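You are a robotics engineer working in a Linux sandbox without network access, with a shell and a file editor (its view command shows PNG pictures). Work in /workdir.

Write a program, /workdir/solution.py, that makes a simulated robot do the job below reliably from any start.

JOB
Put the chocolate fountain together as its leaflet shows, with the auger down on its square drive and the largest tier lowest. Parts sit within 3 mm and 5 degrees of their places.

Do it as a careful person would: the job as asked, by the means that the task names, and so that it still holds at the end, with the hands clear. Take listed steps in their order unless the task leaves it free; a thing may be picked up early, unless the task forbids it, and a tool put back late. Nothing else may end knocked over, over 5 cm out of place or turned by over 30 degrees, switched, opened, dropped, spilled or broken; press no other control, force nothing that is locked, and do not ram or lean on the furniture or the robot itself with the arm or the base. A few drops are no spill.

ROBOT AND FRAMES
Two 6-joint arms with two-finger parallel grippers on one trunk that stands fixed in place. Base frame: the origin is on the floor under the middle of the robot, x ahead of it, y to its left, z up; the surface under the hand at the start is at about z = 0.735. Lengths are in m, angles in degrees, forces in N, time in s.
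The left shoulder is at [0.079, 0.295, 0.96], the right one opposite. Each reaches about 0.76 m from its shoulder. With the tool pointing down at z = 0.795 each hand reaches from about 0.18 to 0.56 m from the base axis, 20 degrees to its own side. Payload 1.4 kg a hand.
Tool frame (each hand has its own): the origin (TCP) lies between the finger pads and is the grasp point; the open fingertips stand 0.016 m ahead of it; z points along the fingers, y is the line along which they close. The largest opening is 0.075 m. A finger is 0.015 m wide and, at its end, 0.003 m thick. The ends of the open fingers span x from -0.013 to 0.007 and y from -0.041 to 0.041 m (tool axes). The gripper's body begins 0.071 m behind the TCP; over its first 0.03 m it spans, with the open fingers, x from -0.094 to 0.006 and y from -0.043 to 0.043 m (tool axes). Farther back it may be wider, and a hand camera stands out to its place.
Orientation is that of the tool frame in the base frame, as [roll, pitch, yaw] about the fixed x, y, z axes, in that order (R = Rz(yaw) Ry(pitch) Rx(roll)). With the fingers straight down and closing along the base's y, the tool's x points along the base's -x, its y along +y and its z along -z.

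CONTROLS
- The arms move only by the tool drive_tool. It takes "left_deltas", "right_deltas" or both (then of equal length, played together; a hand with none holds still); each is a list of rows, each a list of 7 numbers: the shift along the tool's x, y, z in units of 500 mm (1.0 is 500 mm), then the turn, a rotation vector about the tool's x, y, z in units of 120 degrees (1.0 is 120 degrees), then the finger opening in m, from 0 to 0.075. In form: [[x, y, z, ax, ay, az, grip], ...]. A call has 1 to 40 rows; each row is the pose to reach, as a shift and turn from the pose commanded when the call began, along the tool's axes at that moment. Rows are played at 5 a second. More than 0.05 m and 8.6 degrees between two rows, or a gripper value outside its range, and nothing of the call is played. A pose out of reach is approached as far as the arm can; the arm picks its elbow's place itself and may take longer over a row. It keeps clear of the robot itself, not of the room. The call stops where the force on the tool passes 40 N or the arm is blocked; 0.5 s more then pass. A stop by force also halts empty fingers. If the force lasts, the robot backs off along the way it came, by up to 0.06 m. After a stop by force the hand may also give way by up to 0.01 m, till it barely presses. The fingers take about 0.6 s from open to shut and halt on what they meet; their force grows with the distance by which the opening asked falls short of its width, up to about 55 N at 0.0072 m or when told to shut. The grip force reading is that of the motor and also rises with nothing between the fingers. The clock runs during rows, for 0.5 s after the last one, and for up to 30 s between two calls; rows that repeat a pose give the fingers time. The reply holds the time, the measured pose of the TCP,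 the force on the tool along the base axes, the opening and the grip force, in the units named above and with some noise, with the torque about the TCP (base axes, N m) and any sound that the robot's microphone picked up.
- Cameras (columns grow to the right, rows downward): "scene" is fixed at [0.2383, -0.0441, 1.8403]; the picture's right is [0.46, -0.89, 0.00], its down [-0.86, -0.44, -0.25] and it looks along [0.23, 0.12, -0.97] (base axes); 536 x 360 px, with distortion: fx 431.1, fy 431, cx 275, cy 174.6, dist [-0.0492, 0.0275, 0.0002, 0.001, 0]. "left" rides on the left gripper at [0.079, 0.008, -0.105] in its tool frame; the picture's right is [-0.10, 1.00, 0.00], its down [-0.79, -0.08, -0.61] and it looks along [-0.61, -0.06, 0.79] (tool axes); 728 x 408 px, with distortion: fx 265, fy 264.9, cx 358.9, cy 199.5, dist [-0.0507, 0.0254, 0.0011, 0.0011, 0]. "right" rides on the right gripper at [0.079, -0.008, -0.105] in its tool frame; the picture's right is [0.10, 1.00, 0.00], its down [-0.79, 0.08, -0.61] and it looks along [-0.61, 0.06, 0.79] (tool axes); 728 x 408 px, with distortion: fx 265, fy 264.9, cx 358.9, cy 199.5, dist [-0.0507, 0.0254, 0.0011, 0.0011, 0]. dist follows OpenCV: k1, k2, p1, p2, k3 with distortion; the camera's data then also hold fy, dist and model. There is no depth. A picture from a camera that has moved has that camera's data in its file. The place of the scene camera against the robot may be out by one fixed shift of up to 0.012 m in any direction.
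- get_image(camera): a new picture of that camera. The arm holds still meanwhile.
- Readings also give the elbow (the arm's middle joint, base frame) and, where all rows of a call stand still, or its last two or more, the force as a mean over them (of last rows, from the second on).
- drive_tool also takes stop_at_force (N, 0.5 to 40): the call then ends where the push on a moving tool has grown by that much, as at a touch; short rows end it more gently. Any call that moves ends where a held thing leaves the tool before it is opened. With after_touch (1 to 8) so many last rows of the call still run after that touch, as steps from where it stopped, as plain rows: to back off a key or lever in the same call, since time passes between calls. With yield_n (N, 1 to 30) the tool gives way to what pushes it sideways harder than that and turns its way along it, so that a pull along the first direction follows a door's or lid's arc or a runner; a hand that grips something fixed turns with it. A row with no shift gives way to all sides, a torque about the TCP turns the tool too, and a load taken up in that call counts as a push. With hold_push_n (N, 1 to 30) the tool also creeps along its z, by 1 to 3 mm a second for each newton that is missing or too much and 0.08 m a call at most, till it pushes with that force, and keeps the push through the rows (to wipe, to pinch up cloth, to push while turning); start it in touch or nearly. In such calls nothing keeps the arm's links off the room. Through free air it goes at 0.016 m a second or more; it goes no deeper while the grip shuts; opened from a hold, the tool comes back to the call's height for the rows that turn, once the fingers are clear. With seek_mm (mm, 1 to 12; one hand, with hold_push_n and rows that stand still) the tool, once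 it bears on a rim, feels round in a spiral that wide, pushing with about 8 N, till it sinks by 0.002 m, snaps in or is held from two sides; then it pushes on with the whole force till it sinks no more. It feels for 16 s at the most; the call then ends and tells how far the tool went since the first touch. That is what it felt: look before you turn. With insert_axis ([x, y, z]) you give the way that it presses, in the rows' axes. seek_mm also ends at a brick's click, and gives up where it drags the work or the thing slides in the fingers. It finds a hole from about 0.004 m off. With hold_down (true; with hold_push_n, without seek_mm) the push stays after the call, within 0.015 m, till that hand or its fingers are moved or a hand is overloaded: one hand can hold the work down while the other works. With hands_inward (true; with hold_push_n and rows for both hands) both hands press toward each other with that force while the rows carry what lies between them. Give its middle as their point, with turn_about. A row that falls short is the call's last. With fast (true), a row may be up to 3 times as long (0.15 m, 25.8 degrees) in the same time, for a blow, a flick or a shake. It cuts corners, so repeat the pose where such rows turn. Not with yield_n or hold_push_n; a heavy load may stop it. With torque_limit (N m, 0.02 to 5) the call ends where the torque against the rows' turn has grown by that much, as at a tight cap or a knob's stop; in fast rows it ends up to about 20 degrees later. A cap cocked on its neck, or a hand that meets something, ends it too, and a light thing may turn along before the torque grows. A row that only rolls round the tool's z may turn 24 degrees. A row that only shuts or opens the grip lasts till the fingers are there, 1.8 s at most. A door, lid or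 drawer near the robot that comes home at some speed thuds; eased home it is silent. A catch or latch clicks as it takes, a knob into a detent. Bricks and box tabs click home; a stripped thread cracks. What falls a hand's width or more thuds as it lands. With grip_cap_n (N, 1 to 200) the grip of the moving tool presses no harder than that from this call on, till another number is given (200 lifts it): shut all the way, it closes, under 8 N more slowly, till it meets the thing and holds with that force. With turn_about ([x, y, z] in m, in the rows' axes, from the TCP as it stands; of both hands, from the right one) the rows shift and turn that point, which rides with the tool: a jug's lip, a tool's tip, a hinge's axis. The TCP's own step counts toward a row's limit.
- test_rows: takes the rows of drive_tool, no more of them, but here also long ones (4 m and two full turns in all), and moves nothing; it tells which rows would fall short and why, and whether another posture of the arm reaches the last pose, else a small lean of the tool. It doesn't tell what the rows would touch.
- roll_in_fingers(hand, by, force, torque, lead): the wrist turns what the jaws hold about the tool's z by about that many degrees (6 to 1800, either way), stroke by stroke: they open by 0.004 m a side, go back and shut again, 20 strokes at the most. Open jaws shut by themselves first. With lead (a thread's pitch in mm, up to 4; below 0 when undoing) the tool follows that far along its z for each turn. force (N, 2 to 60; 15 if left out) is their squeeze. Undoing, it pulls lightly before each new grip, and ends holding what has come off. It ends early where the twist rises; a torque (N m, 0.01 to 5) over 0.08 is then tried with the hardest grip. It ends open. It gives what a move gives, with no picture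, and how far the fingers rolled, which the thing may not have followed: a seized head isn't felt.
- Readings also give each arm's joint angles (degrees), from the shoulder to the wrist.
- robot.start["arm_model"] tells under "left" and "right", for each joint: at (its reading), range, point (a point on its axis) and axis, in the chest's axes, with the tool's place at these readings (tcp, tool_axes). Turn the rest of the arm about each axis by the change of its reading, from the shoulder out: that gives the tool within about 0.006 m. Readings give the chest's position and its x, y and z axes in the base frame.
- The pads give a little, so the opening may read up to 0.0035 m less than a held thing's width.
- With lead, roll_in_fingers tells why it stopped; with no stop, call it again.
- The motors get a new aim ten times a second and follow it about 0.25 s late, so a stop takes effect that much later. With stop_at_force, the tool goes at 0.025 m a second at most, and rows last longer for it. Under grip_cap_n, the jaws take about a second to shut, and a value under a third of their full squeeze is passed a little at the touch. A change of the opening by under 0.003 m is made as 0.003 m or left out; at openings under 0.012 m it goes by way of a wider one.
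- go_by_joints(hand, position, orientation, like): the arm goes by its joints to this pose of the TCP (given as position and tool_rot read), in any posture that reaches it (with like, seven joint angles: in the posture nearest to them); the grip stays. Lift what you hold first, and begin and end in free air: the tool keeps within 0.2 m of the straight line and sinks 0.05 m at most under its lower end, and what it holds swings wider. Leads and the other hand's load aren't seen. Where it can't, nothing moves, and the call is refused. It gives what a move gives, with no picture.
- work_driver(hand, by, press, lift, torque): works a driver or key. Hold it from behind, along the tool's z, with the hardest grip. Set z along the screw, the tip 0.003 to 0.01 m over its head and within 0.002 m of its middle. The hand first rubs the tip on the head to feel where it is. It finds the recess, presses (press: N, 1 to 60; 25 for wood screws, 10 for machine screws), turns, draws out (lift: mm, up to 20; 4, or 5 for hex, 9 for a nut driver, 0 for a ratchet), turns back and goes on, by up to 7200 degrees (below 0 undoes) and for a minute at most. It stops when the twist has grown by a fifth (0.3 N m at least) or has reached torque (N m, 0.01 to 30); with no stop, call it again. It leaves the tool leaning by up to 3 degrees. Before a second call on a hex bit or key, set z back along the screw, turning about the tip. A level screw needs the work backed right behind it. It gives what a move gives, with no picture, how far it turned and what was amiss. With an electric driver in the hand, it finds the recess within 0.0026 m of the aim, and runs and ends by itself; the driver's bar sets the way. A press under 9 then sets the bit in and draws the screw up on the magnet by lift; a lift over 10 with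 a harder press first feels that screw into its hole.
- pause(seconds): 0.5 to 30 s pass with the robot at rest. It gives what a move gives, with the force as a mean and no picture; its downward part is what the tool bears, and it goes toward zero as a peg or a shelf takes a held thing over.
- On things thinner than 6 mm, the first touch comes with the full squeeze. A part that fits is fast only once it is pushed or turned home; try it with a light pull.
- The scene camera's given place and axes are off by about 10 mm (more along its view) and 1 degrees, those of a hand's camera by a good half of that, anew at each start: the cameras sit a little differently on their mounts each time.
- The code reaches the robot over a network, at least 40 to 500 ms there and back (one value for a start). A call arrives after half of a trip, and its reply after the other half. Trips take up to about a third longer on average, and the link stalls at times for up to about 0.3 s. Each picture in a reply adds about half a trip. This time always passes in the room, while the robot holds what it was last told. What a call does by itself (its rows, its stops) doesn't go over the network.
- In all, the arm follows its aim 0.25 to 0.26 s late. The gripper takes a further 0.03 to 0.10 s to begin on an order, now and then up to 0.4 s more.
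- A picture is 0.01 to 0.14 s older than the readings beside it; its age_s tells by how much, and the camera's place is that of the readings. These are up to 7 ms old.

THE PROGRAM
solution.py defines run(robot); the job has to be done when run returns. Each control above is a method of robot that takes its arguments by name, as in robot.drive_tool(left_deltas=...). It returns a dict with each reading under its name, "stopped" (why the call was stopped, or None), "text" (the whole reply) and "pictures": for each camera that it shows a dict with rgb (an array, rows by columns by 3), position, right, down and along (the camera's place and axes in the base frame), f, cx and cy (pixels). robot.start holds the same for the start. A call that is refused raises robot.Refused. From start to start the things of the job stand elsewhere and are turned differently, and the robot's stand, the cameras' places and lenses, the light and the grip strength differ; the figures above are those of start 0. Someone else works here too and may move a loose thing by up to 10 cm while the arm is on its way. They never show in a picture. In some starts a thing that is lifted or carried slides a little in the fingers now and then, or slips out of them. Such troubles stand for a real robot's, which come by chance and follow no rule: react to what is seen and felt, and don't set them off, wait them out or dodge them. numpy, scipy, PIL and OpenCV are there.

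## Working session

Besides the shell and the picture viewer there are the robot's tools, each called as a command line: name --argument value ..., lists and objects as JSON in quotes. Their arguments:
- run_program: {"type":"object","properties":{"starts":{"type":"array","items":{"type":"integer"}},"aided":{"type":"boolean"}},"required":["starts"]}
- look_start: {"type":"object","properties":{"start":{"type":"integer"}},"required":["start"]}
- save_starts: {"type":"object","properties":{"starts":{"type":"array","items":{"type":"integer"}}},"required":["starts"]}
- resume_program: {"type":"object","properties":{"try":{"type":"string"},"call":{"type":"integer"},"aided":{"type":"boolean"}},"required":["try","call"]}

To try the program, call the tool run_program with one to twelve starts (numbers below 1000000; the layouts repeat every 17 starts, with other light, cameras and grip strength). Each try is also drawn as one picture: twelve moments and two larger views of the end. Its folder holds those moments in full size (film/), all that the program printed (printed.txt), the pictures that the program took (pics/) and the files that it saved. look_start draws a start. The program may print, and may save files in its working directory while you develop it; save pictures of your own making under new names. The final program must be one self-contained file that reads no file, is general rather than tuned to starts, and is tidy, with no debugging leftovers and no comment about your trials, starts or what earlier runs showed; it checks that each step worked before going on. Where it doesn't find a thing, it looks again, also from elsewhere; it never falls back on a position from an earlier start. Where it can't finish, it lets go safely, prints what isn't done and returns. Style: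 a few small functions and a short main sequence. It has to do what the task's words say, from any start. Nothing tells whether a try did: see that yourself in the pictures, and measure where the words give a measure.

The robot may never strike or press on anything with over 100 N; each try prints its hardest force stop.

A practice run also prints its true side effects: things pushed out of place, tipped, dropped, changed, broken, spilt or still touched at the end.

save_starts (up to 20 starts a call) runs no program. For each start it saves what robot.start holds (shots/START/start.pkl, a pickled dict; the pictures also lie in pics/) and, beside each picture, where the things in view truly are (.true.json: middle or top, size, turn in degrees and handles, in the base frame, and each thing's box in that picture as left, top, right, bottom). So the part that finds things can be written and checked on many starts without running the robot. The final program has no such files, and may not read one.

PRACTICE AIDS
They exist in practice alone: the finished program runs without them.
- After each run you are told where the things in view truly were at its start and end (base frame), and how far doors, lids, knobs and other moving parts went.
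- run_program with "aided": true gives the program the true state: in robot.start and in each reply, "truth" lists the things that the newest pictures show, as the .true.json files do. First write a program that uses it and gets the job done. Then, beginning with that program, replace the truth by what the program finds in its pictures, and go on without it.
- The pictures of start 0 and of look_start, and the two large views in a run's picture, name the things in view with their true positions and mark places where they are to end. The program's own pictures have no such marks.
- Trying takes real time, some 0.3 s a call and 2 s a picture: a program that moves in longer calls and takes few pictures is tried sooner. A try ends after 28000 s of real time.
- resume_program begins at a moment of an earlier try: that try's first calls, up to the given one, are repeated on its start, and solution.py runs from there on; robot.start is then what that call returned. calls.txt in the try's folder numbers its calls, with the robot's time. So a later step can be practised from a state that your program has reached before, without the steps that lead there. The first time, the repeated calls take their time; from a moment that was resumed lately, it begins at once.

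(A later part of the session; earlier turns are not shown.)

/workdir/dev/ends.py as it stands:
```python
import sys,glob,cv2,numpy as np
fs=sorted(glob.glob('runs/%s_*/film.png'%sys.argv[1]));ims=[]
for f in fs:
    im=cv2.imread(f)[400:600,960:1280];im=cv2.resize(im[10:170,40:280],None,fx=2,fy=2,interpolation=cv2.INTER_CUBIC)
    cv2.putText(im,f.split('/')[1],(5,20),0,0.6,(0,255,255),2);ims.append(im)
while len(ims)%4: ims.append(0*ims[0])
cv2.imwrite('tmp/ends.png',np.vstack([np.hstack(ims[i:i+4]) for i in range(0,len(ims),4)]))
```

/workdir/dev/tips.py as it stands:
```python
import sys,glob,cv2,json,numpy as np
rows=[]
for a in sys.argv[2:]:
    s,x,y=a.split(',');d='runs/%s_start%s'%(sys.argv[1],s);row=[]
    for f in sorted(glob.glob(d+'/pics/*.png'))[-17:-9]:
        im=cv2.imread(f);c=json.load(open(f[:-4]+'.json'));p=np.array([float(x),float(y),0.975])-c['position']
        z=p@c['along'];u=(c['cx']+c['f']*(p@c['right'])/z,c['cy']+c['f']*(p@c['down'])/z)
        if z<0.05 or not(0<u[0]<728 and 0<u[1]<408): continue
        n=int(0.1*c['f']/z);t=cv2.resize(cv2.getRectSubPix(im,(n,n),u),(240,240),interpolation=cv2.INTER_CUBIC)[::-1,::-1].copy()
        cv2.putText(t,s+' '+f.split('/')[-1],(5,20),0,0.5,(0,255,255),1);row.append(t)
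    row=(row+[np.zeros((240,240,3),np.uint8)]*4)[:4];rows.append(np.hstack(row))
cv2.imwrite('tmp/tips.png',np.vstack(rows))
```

View /workdir/tmp/ends.png

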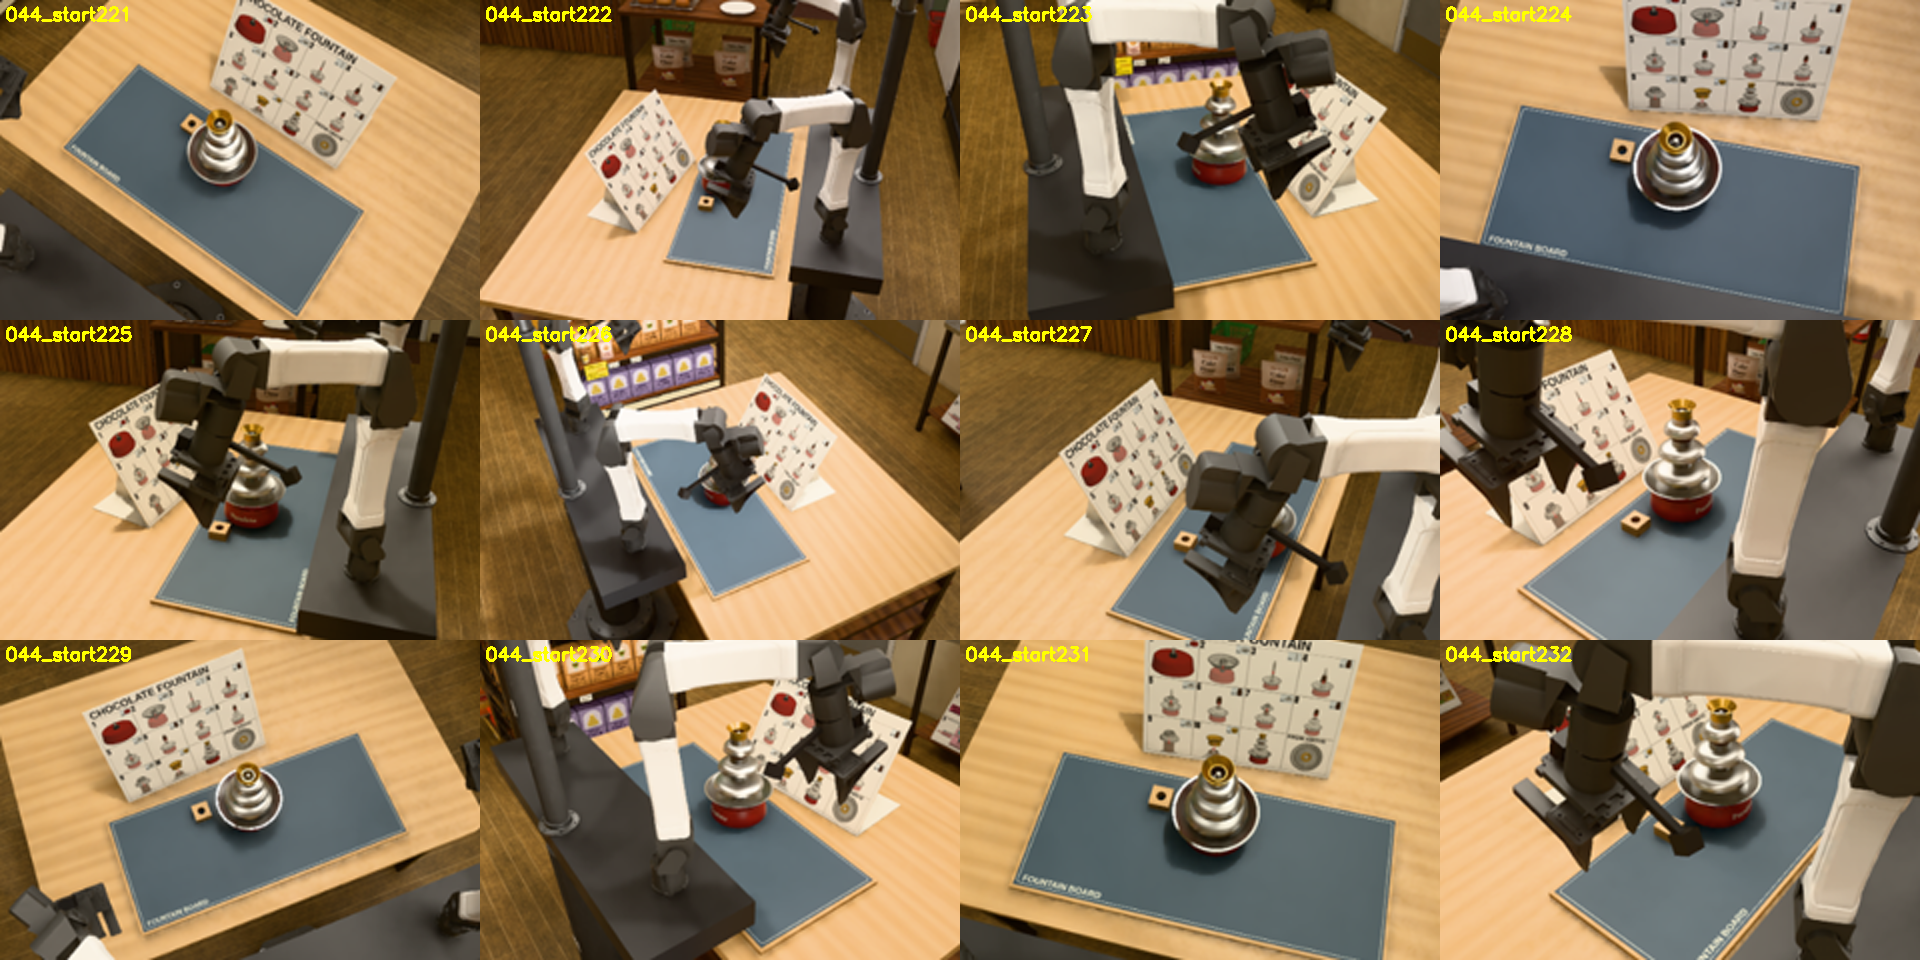

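View /workdir/tmp/tips.png

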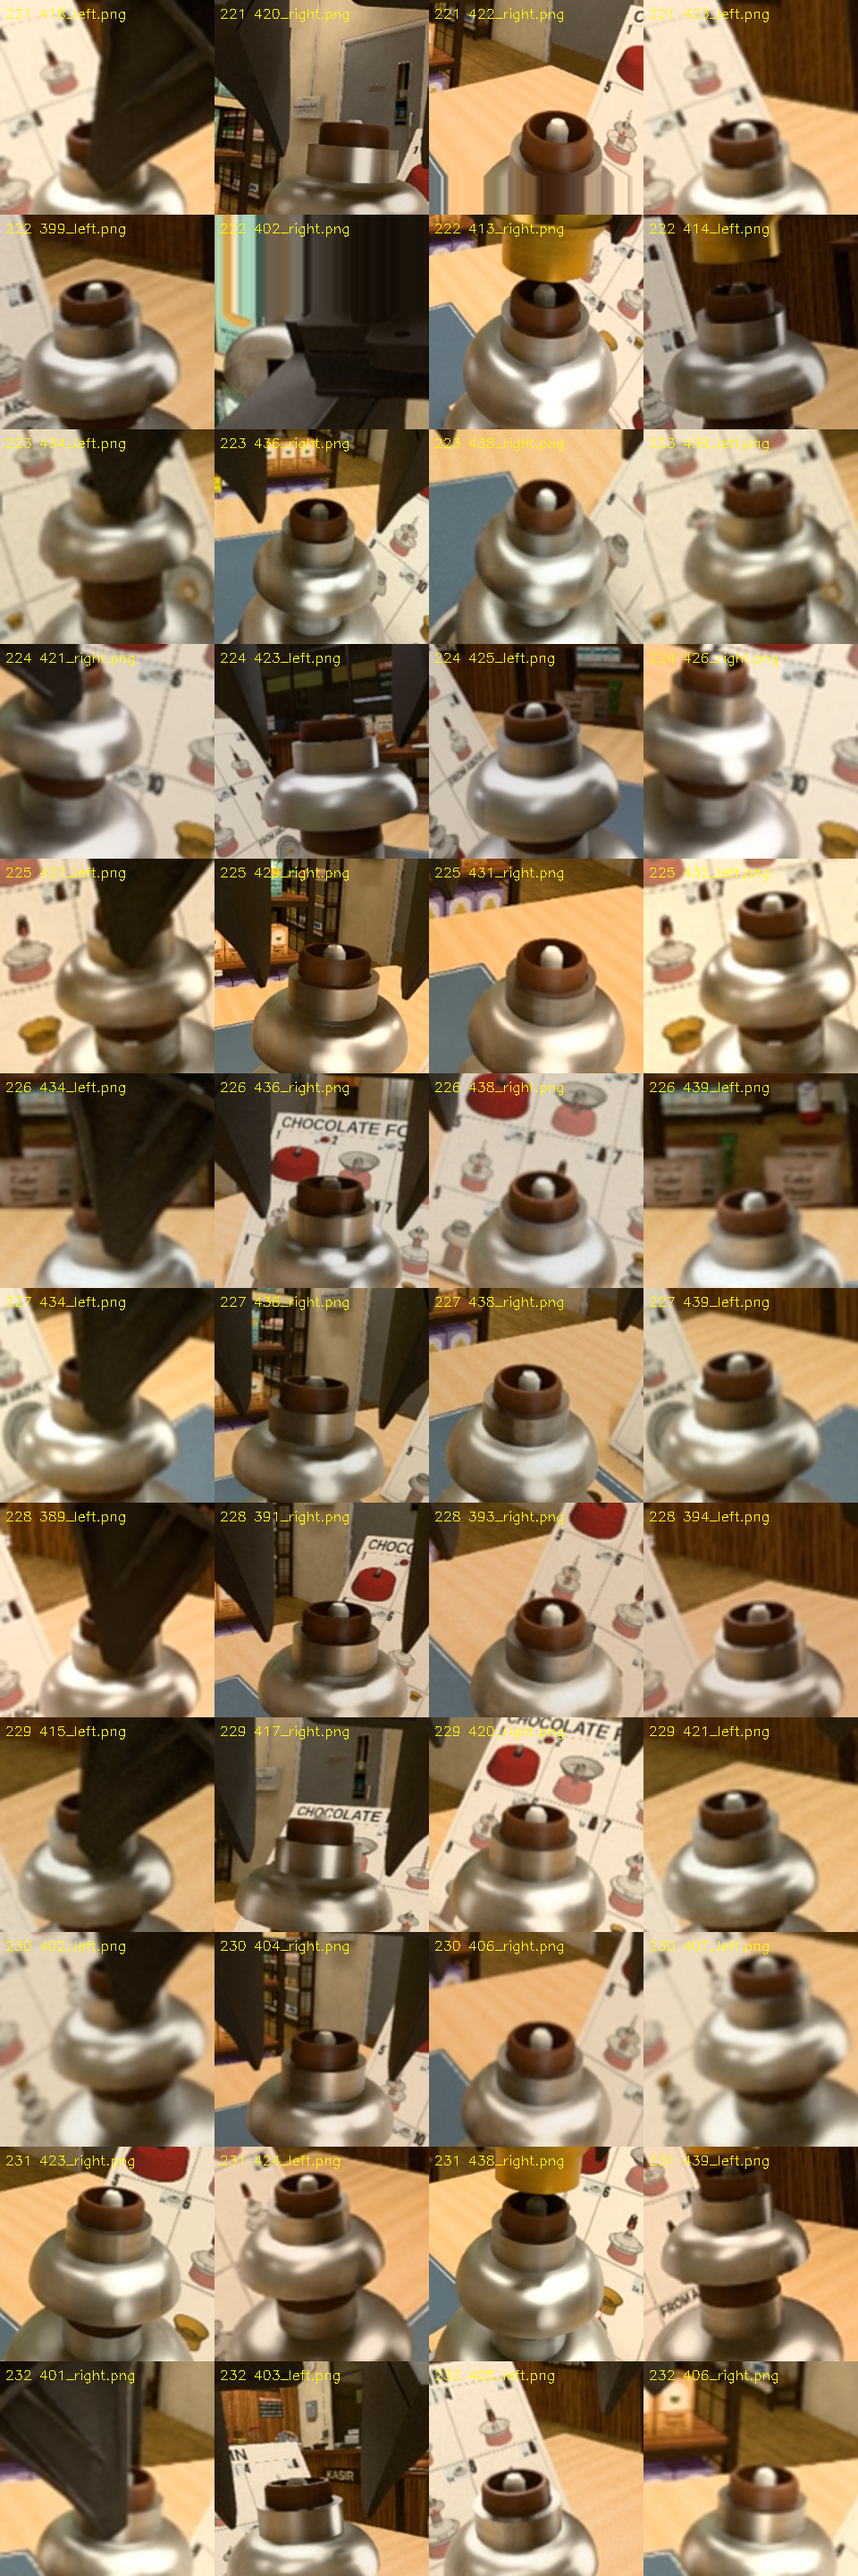

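run_program --starts '[233,234,235,236,237,238,239,240,241,242,243,244]'

```text
start 233: the program ran to its end; ended at 792 s after 408 calls; force stops 0; side effects: none; picture: runs/045_start233/film.png
truly, at the start (base frame, m): fountain base middle [0.432, 0.044, 0.787], turned -89.0 degrees; tower tube middle [0.269, 0.38, 0.777], turned -56.0 degrees; basin middle [0.434, 0.382, 0.763], turned -108.0 degrees; tower tube middle [0.259, 0.128, 0.777], turned -154.0 degrees; auger middle [0.46, 0.169, 0.833], turned -89.0 degrees; medium tier middle [0.31, -0.136, 0.763], turned -145.0 degrees; large tier middle [0.462, -0.313, 0.763], turned 111.0 degrees; tower tube middle [0.422, -0.087, 0.777], turned -133.0 degrees; crown middle [0.3, 0.005, 0.759], turned -53.0 degrees; small tier middle [0.289, -0.289, 0.763], turned 17.0 degrees; fountain board middle [0.372, 0.043, 0.753], turned -89.0 degrees; fountain leaflet middle [0.684, 0.049, 0.868], turned -87.0 degrees
truly, at the end (base frame, m): fountain base middle [0.432, 0.044, 0.787], turned -89.0 degrees; tower tube middle [0.432, 0.045, 0.949], turned 176.0 degrees; basin middle [0.432, 0.044, 0.813], turned 171.0 degrees; medium tier middle [0.432, 0.045, 0.903], turned -103.0 degrees; large tier middle [0.433, 0.045, 0.853], turned 179.0 degrees; tower tube middle [0.432, 0.045, 0.899], turned -142.0 degrees; crown middle [0.432, 0.045, 0.981], turned -68.0 degrees; small tier middle [0.432, 0.045, 0.953], turned 131.0 degrees
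The fountain is complete.

start 234: the program ran to its end; ended at 905 s after 472 calls; force stops 0; side effects: none; picture: runs/045_start234/film.png
truly, at the start (base frame, m): fountain base middle [0.431, -0.008, 0.787], turned -90.0 degrees; tower tube middle [0.241, 0.019, 0.777], turned -55.0 degrees; basin middle [0.441, 0.349, 0.763], turned 9.0 degrees; tower tube middle [0.411, 0.139, 0.777], turned 75.0 degrees; auger middle [0.462, 0.116, 0.833], turned -90.0 degrees; medium tier middle [0.283, -0.217, 0.763], turned 64.0 degrees; large tier middle [0.461, -0.363, 0.763], turned -81.0 degrees; tower tube middle [0.271, 0.109, 0.777], turned 151.0 degrees; crown middle [0.293, -0.065, 0.759], turned 161.0 degrees; small tier middle [0.253, -0.397, 0.761], turned -8.0 degrees; fountain board middle [0.371, -0.008, 0.753], turned -90.0 degrees; fountain leaflet middle [0.663, 0.001, 0.868], turned -87.0 degrees
truly, at the end (base frame, m): fountain base middle [0.431, -0.008, 0.787], turned -90.0 degrees; tower tube middle [0.432, -0.009, 0.849], turned -115.0 degrees; basin middle [0.432, -0.009, 0.813], turned -51.0 degrees; tower tube middle [0.431, -0.008, 0.949], turned 50.0 degrees; medium tier middle [0.432, -0.008, 0.903], turned 21.0 degrees; large tier middle [0.431, -0.008, 0.853], turned -60.0 degrees; tower tube middle [0.431, -0.008, 0.899], turned -152.0 degrees; crown middle [0.432, -0.008, 0.981], turned 105.0 degrees; small tier middle [0.431, -0.008, 0.953], turned 149.0 degrees
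basin: it slipped out of the fingers
basin: it slipped out of the fingers
The fountain is complete.

start 235: the program ran to its end; ended at 842 s after 448 calls; force stops 0; side effects: none; picture: runs/045_start235/film.png
truly, at the start (base frame, m): fountain base middle [0.384, 0.014, 0.787], turned -90.0 degrees; tower tube middle [0.251, 0.391, 0.777], turned 165.0 degrees; basin middle [0.443, 0.342, 0.763], turned -177.0 degrees; tower tube middle [0.263, 0.012, 0.777], turned -116.0 degrees; auger middle [0.414, 0.139, 0.833], turned -90.0 degrees; medium tier middle [0.234, -0.161, 0.763], turned -27.0 degrees; large tier middle [0.476, -0.281, 0.763], turned -94.0 degrees; tower tube middle [0.202, 0.132, 0.777], turned 65.0 degrees; crown middle [0.418, -0.126, 0.759], turned -90.0 degrees; small tier middle [0.26, -0.356, 0.763], turned 124.0 degrees; fountain board middle [0.324, 0.015, 0.753], turned -90.0 degrees; fountain leaflet middle [0.644, 0.065, 0.868], turned -90.0 degrees
truly, at the end (base frame, m): fountain base middle [0.384, 0.015, 0.787], turned -90.0 degrees; tower tube middle [0.385, 0.015, 0.949], turned 11.0 degrees; basin middle [0.384, 0.015, 0.813], turned 108.0 degrees; medium tier middle [0.385, 0.014, 0.903], turned -85.0 degrees; large tier middle [0.385, 0.015, 0.853], turned -95.0 degrees; tower tube middle [0.385, 0.014, 0.899], turned 2.0 degrees; crown middle [0.386, 0.015, 0.981], turned -79.0 degrees; small tier middle [0.385, 0.015, 0.953], turned -104.0 degrees
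basin: it slipped out of the fingers
The fountain is complete.

start 236: the program ran to its end; ended at 764 s after 418 calls; force stops 0; side effects: none; picture: runs/045_start236/film.png
truly, at the start (base frame, m): fountain base middle [0.485, -0.025, 0.787], turned -90.0 degrees; tower tube middle [0.46, 0.093, 0.777], turned -46.0 degrees; basin middle [0.552, 0.301, 0.763], turned -93.0 degrees; tower tube middle [0.288, 0.035, 0.777], turned 69.0 degrees; auger middle [0.515, 0.1, 0.833], turned -90.0 degrees; medium tier middle [0.333, -0.248, 0.763], turned 127.0 degrees; large tier middle [0.563, -0.34, 0.763], turned 91.0 degrees; tower tube middle [0.296, 0.182, 0.777], turned -126.0 degrees; crown middle [0.49, -0.177, 0.759], turned -79.0 degrees; small tier middle [0.352, -0.081, 0.763], turned -92.0 degrees; fountain board middle [0.425, -0.025, 0.753], turned -90.0 degrees
truly, at the end (base frame, m): fountain base middle [0.485, -0.025, 0.787], turned -90.0 degrees; tower tube middle [0.485, -0.025, 0.899], turned -45.0 degrees; basin middle [0.485, -0.026, 0.813], turned -141.0 degrees; auger middle [0.485, -0.025, 0.895], turned -90.0 degrees; medium tier middle [0.484, -0.026, 0.903], turned 75.0 degrees; large tier middle [0.485, -0.025, 0.853], turned 88.0 degrees; tower tube middle [0.485, -0.024, 0.949], turned -78.0 degrees; crown middle [0.486, -0.024, 0.981], turned -60.0 degrees; small tier middle [0.486, -0.024, 0.953], turned -103.0 degrees
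basin: it is no longer where it was
The fountain is complete.

start 237: the program ran to its end; ended at 1050 s after 524 calls; force stops 0; side effects: none; picture: runs/045_start237/film.png
truly, at the start (base frame, m): fountain base middle [0.491, -0.133, 0.787], turned -178.0 degrees; tower tube middle [0.205, 0.318, 0.756], turned 176.0 degrees; basin middle [0.527, 0.224, 0.763], turned -38.0 degrees; tower tube middle [0.355, -0.191, 0.777], turned 18.0 degrees; auger middle [0.515, 0.0, 0.833], turned -90.0 degrees; medium tier middle [0.347, -0.324, 0.763], turned -155.0 degrees; large tier middle [0.517, -0.382, 0.763], turned 102.0 degrees; tower tube middle [0.468, 0.023, 0.777], turned 174.0 degrees; crown middle [0.52, -0.265, 0.759], turned -90.0 degrees; small tier middle [0.365, -0.52, 0.76], turned 120.0 degrees; fountain board middle [0.425, -0.125, 0.753], turned -90.0 degrees
truly, at the end (base frame, m): fountain base middle [0.491, -0.133, 0.787], turned -178.0 degrees; tower tube middle [0.491, -0.132, 0.949], turned -71.0 degrees; basin middle [0.492, -0.133, 0.813], turned -79.0 degrees; tower tube middle [0.491, -0.132, 0.899], turned 5.0 degrees; medium tier middle [0.492, -0.132, 0.903], turned -51.0 degrees; large tier middle [0.492, -0.132, 0.853], turned 65.0 degrees; crown middle [0.491, -0.133, 0.981], turned -114.0 degrees; small tier middle [0.491, -0.133, 0.953], turned -165.0 degrees
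large tier: it slipped out of the fingers
medium tier: it slipped out of the fingers
medium tier: it slipped out of the fingers
medium tier: it slipped out of the fingers
The fountain is complete.

start 238: the program ran to its end; ended at 710 s after 388 calls; force stops 0; side effects: none; picture: runs/045_start238/film.png
truly, at the start (base frame, m): fountain base middle [0.53, 0.081, 0.787], turned -91.0 degrees; tower tube middle [0.489, 0.283, 0.777], turned -163.0 degrees; basin middle [0.571, 0.432, 0.763], turned 11.0 degrees; tower tube middle [0.564, 0.289, 0.777], turned 94.0 degrees; auger middle [0.562, 0.205, 0.833], turned -91.0 degrees; medium tier middle [0.363, 0.029, 0.763], turned 93.0 degrees; large tier middle [0.563, -0.281, 0.763], turned 157.0 degrees; tower tube middle [0.416, 0.204, 0.777], turned -156.0 degrees; crown middle [0.399, -0.199, 0.759], turned -15.0 degrees; small tier middle [0.374, -0.295, 0.763], turned 19.0 degrees; fountain board middle [0.47, 0.082, 0.753], turned -91.0 degrees
truly, at the end (base frame, m): fountain base middle [0.53, 0.081, 0.787], turned -91.0 degrees; tower tube middle [0.529, 0.081, 0.949], turned 169.0 degrees; basin middle [0.529, 0.081, 0.813], turned -70.0 degrees; auger middle [0.53, 0.081, 0.895], turned -91.0 degrees; medium tier middle [0.528, 0.082, 0.903], turned 130.0 degrees; large tier middle [0.53, 0.082, 0.853], turned 171.0 degrees; tower tube middle [0.529, 0.082, 0.899], turned -170.0 degrees; crown middle [0.53, 0.081, 0.981], turned 37.0 degrees; small tier middle [0.529, 0.081, 0.953], turned 11.0 degrees
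The fountain is complete.

start 239: the program ran to its end; ended at 837 s after 447 calls; force stops 0; side effects: none; picture: runs/045_start239/film.png
truly, at the start (base frame, m): fountain base middle [0.433, 0.007, 0.787], turned -89.0 degrees; tower tube middle [0.257, 0.284, 0.777], turned 150.0 degrees; basin middle [0.433, 0.378, 0.763], turned -82.0 degrees; tower tube middle [0.296, 0.148, 0.777], turned 5.0 degrees; auger middle [0.462, 0.132, 0.833], turned -89.0 degrees; medium tier middle [0.307, -0.147, 0.763], turned -21.0 degrees; large tier middle [0.535, -0.308, 0.763], turned 70.0 degrees; tower tube middle [0.45, 0.239, 0.777], turned 173.0 degrees; crown middle [0.437, -0.134, 0.759], turned 166.0 degrees; small tier middle [0.391, -0.29, 0.763], turned -104.0 degrees; fountain board middle [0.373, 0.006, 0.753], turned -89.0 degrees; fountain leaflet middle [0.699, 0.061, 0.868], turned -102.0 degrees
truly, at the end (base frame, m): fountain base middle [0.433, 0.007, 0.787], turned -89.0 degrees; tower tube middle [0.432, 0.007, 0.899], turned -176.0 degrees; basin middle [0.432, 0.007, 0.813], turned -161.0 degrees; medium tier middle [0.432, 0.007, 0.903], turned -75.0 degrees; large tier middle [0.433, 0.008, 0.853], turned 86.0 degrees; tower tube middle [0.432, 0.007, 0.949], turned 145.0 degrees; crown middle [0.431, 0.006, 0.981], turned 178.0 degrees; small tier middle [0.432, 0.008, 0.953], turned -62.0 degrees
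basin: it slipped out of the fingers
The fountain is complete.

start 240: the program ran to its end; ended at 884 s after 431 calls; force stops 0; side effects: none; picture: runs/045_start240/film.png
truly, at the start (base frame, m): fountain base middle [0.386, 0.03, 0.787], turned -90.0 degrees; tower tube middle [0.222, 0.17, 0.777], turned 77.0 degrees; basin middle [0.387, 0.305, 0.763], turned -90.0 degrees; tower tube middle [0.193, 0.051, 0.777], turned -19.0 degrees; auger middle [0.416, 0.155, 0.833], turned -90.0 degrees; medium tier middle [0.289, -0.156, 0.763], turned -91.0 degrees; large tier middle [0.399, -0.308, 0.763], turned -18.0 degrees; tower tube middle [0.34, 0.146, 0.777], turned 142.0 degrees; crown middle [0.39, -0.163, 0.759], turned -15.0 degrees; small tier middle [0.259, -0.27, 0.763], turned -90.0 degrees; fountain board middle [0.326, 0.03, 0.753], turned -90.0 degrees; fountain leaflet middle [0.622, 0.017, 0.868], turned -85.0 degrees
truly, at the end (base frame, m): fountain base middle [0.386, 0.03, 0.787], turned -90.0 degrees; tower tube middle [0.385, 0.03, 0.899], turned 140.0 degrees; basin middle [0.385, 0.03, 0.813], turned -130.0 degrees; medium tier middle [0.385, 0.03, 0.903], turned -130.0 degrees; large tier middle [0.385, 0.031, 0.853], turned -11.0 degrees; tower tube middle [0.385, 0.031, 0.949], turned 156.0 degrees; crown middle [0.385, 0.031, 0.981], turned 21.0 degrees; small tier middle [0.385, 0.031, 0.953], turned -114.0 degrees
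The fountain is complete.

start 241: the program ran to its end; ended at 999 s after 494 calls; force stops 0; side effects: none; picture: runs/045_start241/film.png
truly, at the start (base frame, m): fountain base middle [0.385, 0.025, 0.787], turned -90.0 degrees; tower tube middle [0.428, 0.211, 0.777], turned -169.0 degrees; basin middle [0.435, 0.369, 0.763], turned 135.0 degrees; tower tube middle [0.261, 0.471, 0.755], turned -12.0 degrees; auger middle [0.415, 0.15, 0.833], turned -90.0 degrees; medium tier middle [0.275, -0.145, 0.763], turned -90.0 degrees; large tier middle [0.435, -0.274, 0.763], turned 89.0 degrees; tower tube middle [0.347, 0.144, 0.777], turned 56.0 degrees; crown middle [0.255, 0.032, 0.759], turned -128.0 degrees; small tier middle [0.253, -0.295, 0.763], turned -54.0 degrees; fountain board middle [0.325, 0.025, 0.753], turned -90.0 degrees; fountain leaflet middle [0.641, -0.033, 0.868], turned -83.0 degrees
truly, at the end (base frame, m): fountain base middle [0.385, 0.025, 0.787], turned -90.0 degrees; tower tube middle [0.384, 0.025, 0.949], turned -180.0 degrees; basin middle [0.385, 0.025, 0.813], turned 65.0 degrees; medium tier middle [0.385, 0.025, 0.903], turned -150.0 degrees; large tier middle [0.386, 0.024, 0.853], turned 105.0 degrees; tower tube middle [0.385, 0.025, 0.899], turned 60.0 degrees; crown middle [0.385, 0.025, 0.981], turned -63.0 degrees; small tier middle [0.384, 0.024, 0.953], turned 0.0 degrees
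The fountain is complete.

start 242: the program ran to its end; ended at 897 s after 418 calls; force stops 0; side effects: none; picture: runs/045_start242/film.png
truly, at the start (base frame, m): fountain base middle [0.358, 0.018, 0.787], turned 176.0 degrees; tower tube middle [0.234, 0.336, 0.777], turned -16.0 degrees; basin middle [0.372, 0.354, 0.763], turned -79.0 degrees; tower tube middle [0.413, 0.193, 0.777], turned -22.0 degrees; auger middle [0.409, 0.131, 0.833], turned -90.0 degrees; medium tier middle [0.267, -0.163, 0.763], turned -90.0 degrees; large tier middle [0.396, -0.269, 0.763], turned -90.0 degrees; tower tube middle [0.192, 0.199, 0.777], turned -157.0 degrees; crown middle [0.393, -0.145, 0.759], turned 95.0 degrees; small tier middle [0.254, -0.354, 0.763], turned -157.0 degrees; fountain board middle [0.318, 0.006, 0.753], turned -90.0 degrees; fountain leaflet middle [0.642, -0.083, 0.868], turned -103.0 degrees
truly, at the end (base frame, m): fountain base middle [0.358, 0.018, 0.787], turned 176.0 degrees; basin middle [0.359, 0.018, 0.813], turned -148.0 degrees; tower tube middle [0.359, 0.018, 0.949], turned -23.0 degrees; medium tier middle [0.358, 0.018, 0.903], turned -138.0 degrees; large tier middle [0.358, 0.019, 0.853], turned -91.0 degrees; tower tube middle [0.358, 0.018, 0.899], turned 66.0 degrees; crown middle [0.359, 0.019, 0.981], turned 128.0 degrees; small tier middle [0.359, 0.018, 0.953], turned -2.0 degrees
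The fountain is complete.

start 243: the program ran to its end; ended at 820 s after 424 calls; force stops 0; side effects: none; picture: runs/045_start243/film.png
truly, at the start (base frame, m): fountain base middle [0.435, -0.125, 0.787], turned -90.0 degrees; tower tube middle [0.308, 0.016, 0.777], turned 119.0 degrees; basin middle [0.446, 0.183, 0.763], turned -7.0 degrees; tower tube middle [0.261, -0.093, 0.777], turned -40.0 degrees; auger middle [0.465, 0.0, 0.833], turned -90.0 degrees; medium tier middle [0.325, -0.295, 0.763], turned -90.0 degrees; large tier middle [0.528, -0.467, 0.76], turned 77.0 degrees; tower tube middle [0.238, 0.046, 0.777], turned 92.0 degrees; crown middle [0.28, -0.179, 0.759], turned 55.0 degrees; small tier middle [0.31, -0.425, 0.763], turned -90.0 degrees; fountain board middle [0.375, -0.125, 0.753], turned -90.0 degrees; fountain leaflet middle [0.679, -0.087, 0.868], turned -87.0 degrees
truly, at the end (base frame, m): fountain base middle [0.435, -0.125, 0.787], turned -90.0 degrees; tower tube middle [0.436, -0.124, 0.899], turned 69.0 degrees; basin middle [0.436, -0.124, 0.813], turned -47.0 degrees; tower tube middle [0.436, -0.124, 0.849], turned -124.0 degrees; medium tier middle [0.437, -0.123, 0.903], turned -142.0 degrees; large tier middle [0.436, -0.124, 0.853], turned 130.0 degrees; tower tube middle [0.437, -0.123, 0.949], turned 9.0 degrees; crown middle [0.436, -0.124, 0.981], turned -21.0 degrees; small tier middle [0.436, -0.123, 0.953], turned 23.0 degrees
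The fountain is complete.

start 244: the program ran to its end; ended at 884 s after 390 calls; force stops 0; side effects: none; picture: runs/045_start244/film.png
truly, at the start (base frame, m): fountain base middle [0.406, 0.012, 0.787], turned -170.0 degrees; tower tube middle [0.381, 0.342, 0.777], turned -11.0 degrees; basin middle [0.535, 0.25, 0.763], turned -90.0 degrees; tower tube middle [0.39, 0.212, 0.777], turned -90.0 degrees; auger middle [0.565, 0.1, 0.833], turned -90.0 degrees; medium tier middle [0.411, -0.183, 0.763], turned 162.0 degrees; large tier middle [0.558, -0.363, 0.763], turned -147.0 degrees; tower tube middle [0.36, 0.135, 0.777], turned -73.0 degrees; crown middle [0.539, -0.137, 0.759], turned 170.0 degrees; small tier middle [0.41, -0.325, 0.763], turned -90.0 degrees; fountain board middle [0.475, -0.025, 0.753], turned -90.0 degrees
truly, at the end (base frame, m): fountain base middle [0.406, 0.012, 0.787], turned -170.0 degrees; tower tube middle [0.406, 0.012, 0.899], turned -82.0 degrees; basin middle [0.406, 0.012, 0.813], turned -140.0 degrees; tower tube middle [0.406, 0.012, 0.949], turned -122.0 degrees; medium tier middle [0.406, 0.013, 0.903], turned -168.0 degrees; large tier middle [0.406, 0.012, 0.853], turned -128.0 degrees; crown middle [0.405, 0.012, 0.981], turned -162.0 degrees; small tier middle [0.406, 0.012, 0.953], turned -42.0 degrees
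The fountain is complete.
```

```bash
cd /workdir && python3 dev/ends.py 045; python3 dev/tips.py 045 233,0.432,0.044 234,0.431,-0.008 235,0.384,0.015 237,0.491,-0.133 239,0.433,0.007 240,0.386,0.03 241,0.385,0.025 242,0.358,0.018 243,0.435,-0.125 244,0.406,0.012; cmp solution.py bak/final044.py && echo same; cat runs/04[45]*/printed.txt | sort | uniq -c
```

```text
same
     24 The fountain is complete.
      1 basin: it is no longer where it was
      4 basin: it slipped out of the fingers
      1 crown: it slipped out of the fingers
      1 large tier: it slipped out of the fingers
      3 medium tier: it slipped out of the fingers
      1 upper tube: it is no longer where it was
```

View /workdir/tmp/ends.png

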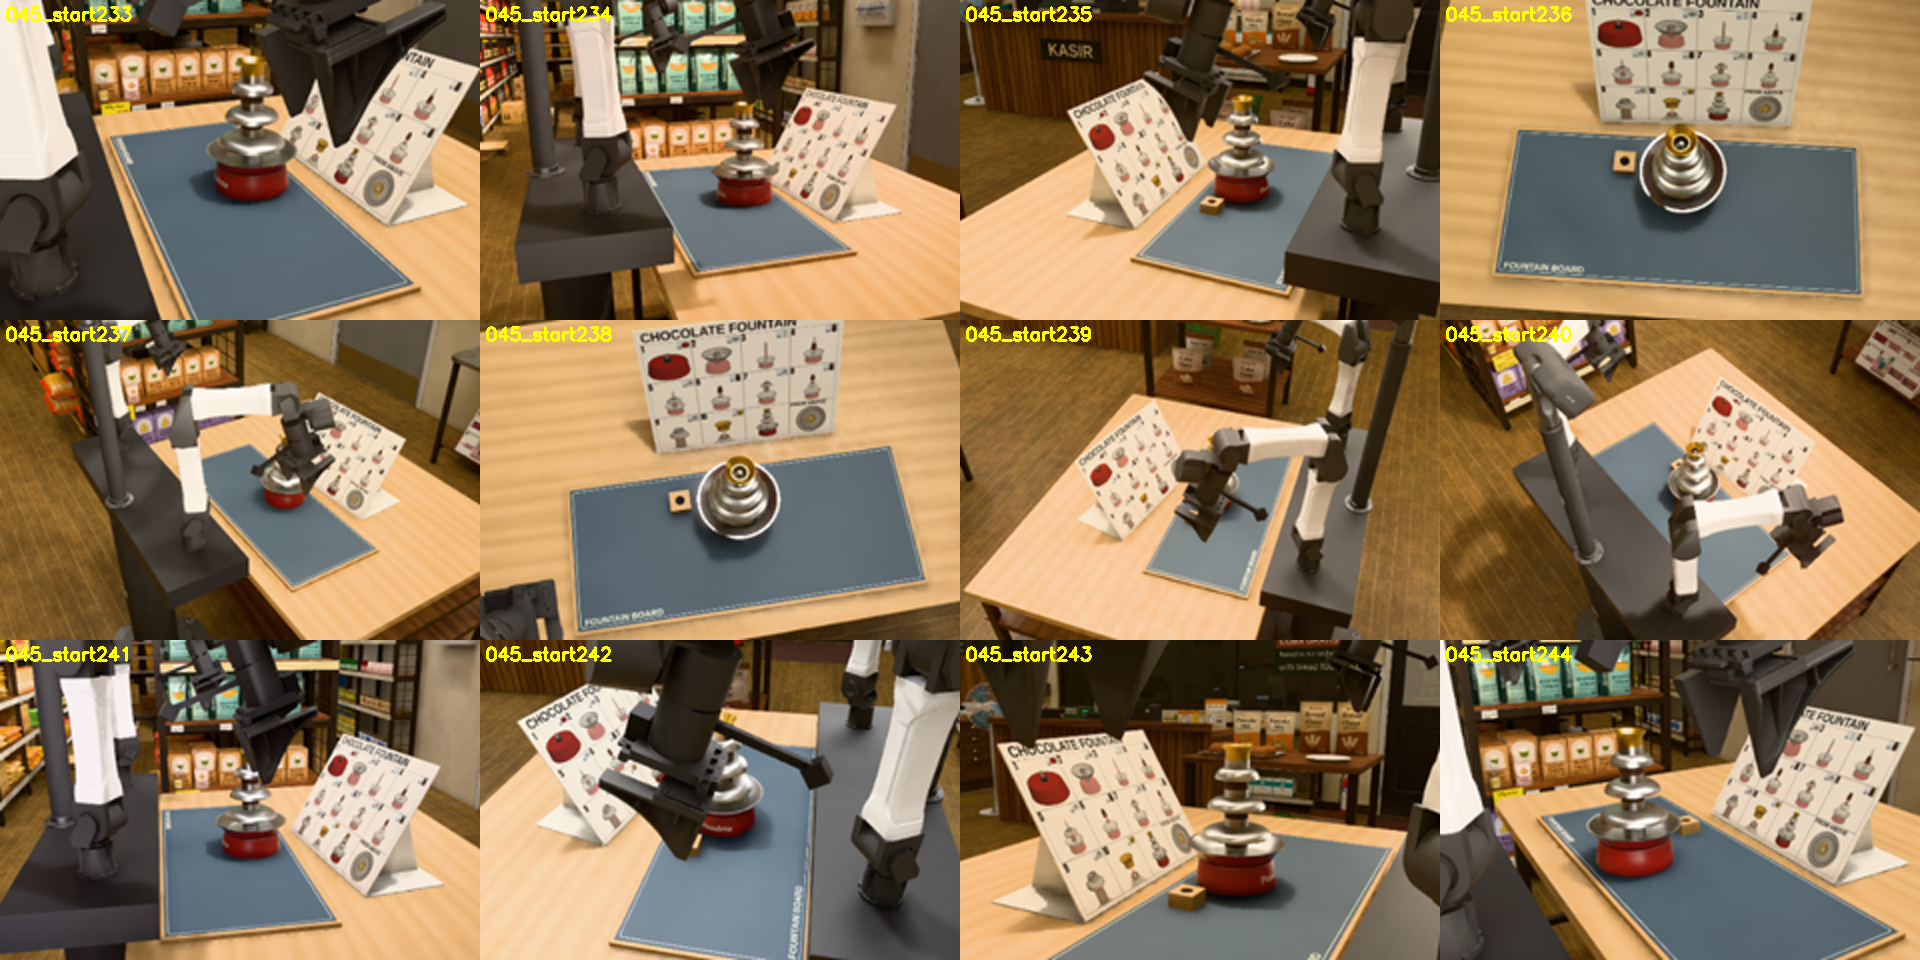

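View /workdir/tmp/tips.png

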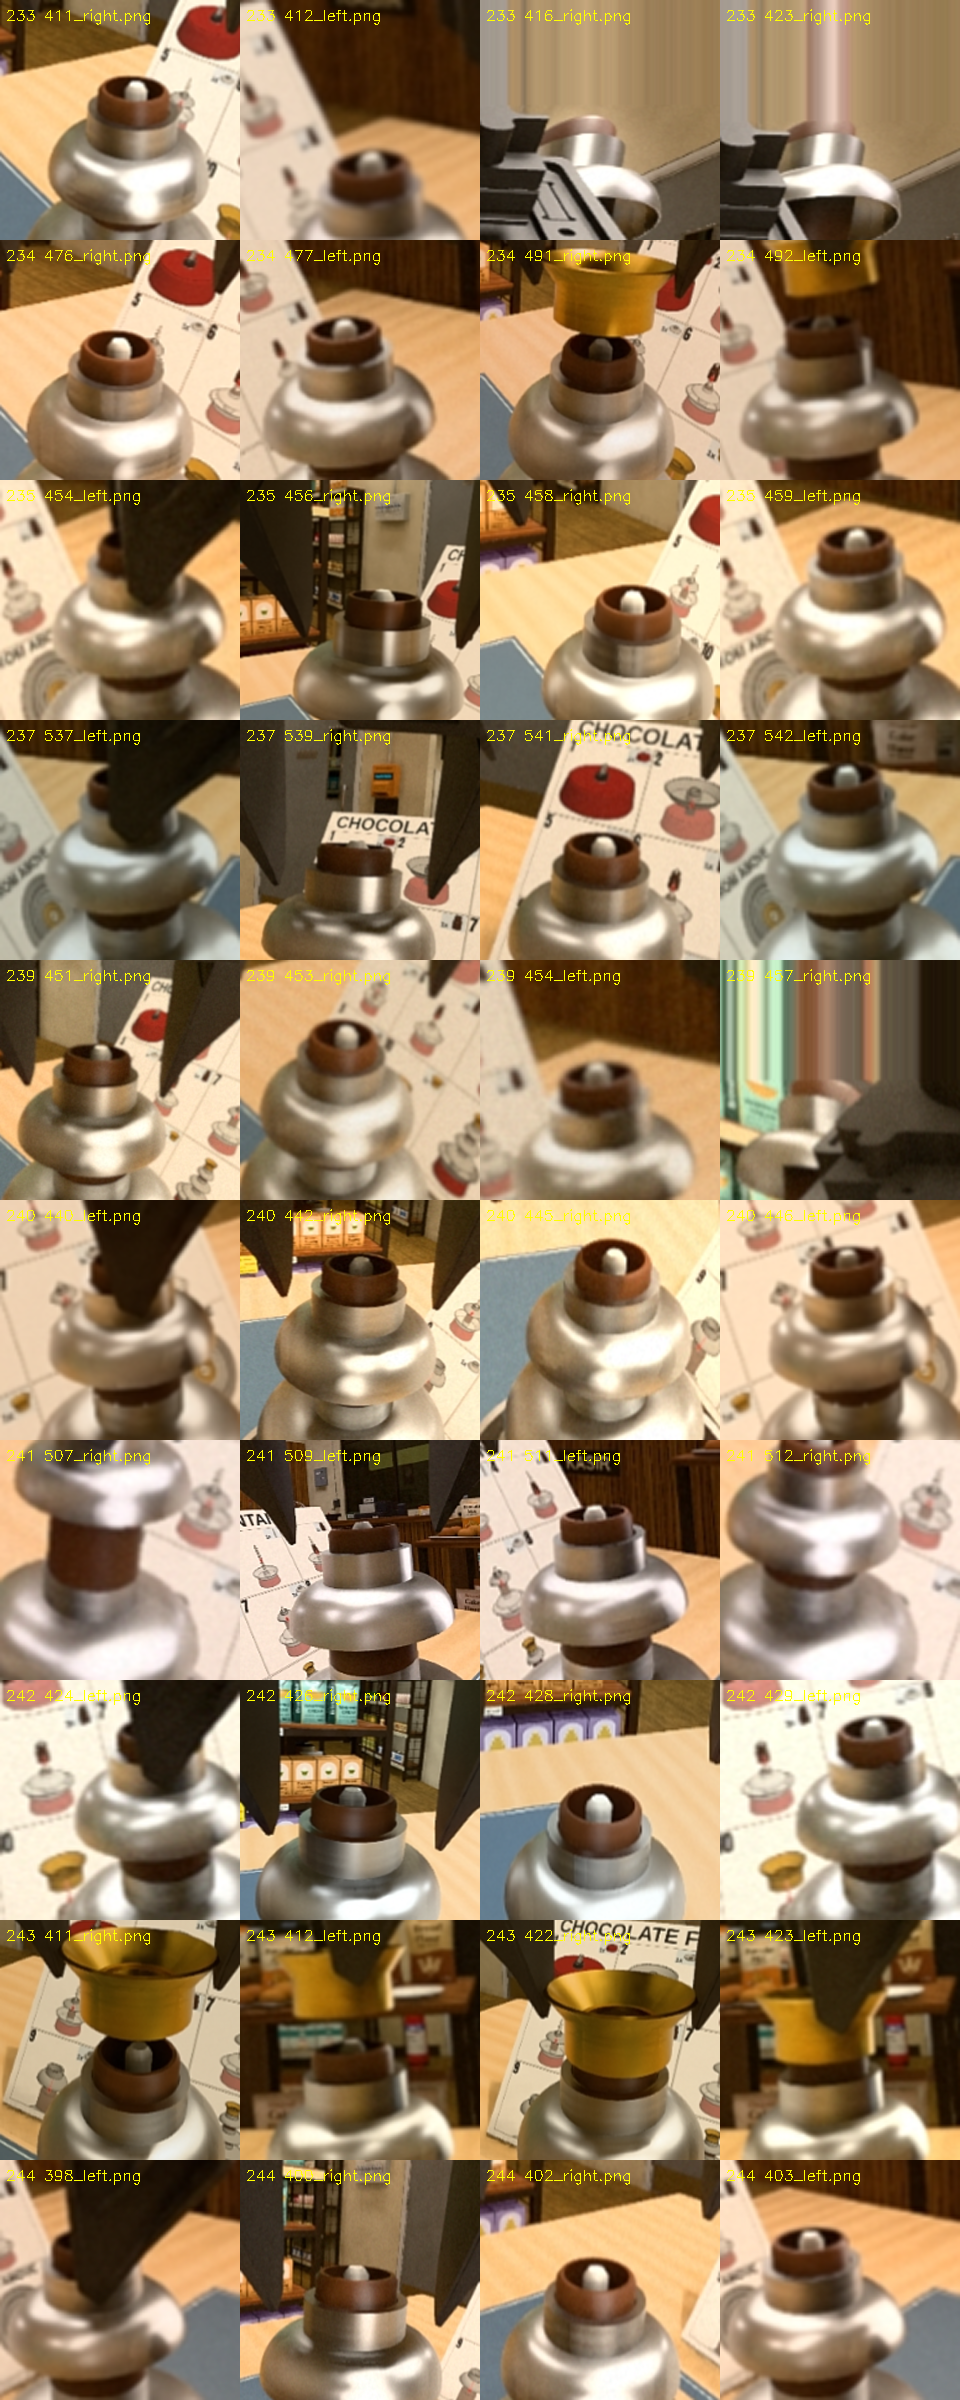

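View /workdir/runs/045_start243/film.png

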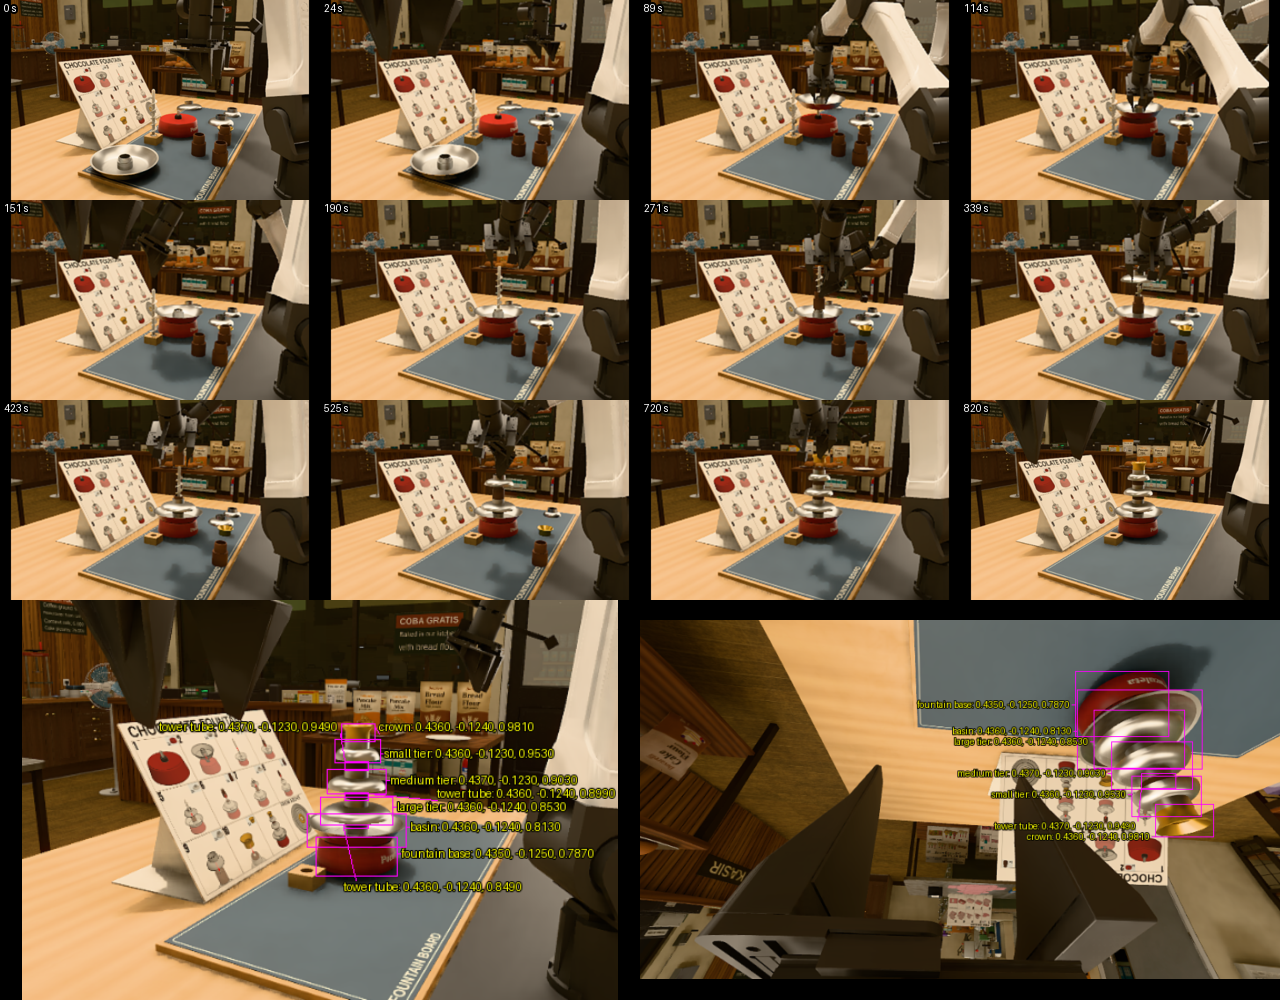

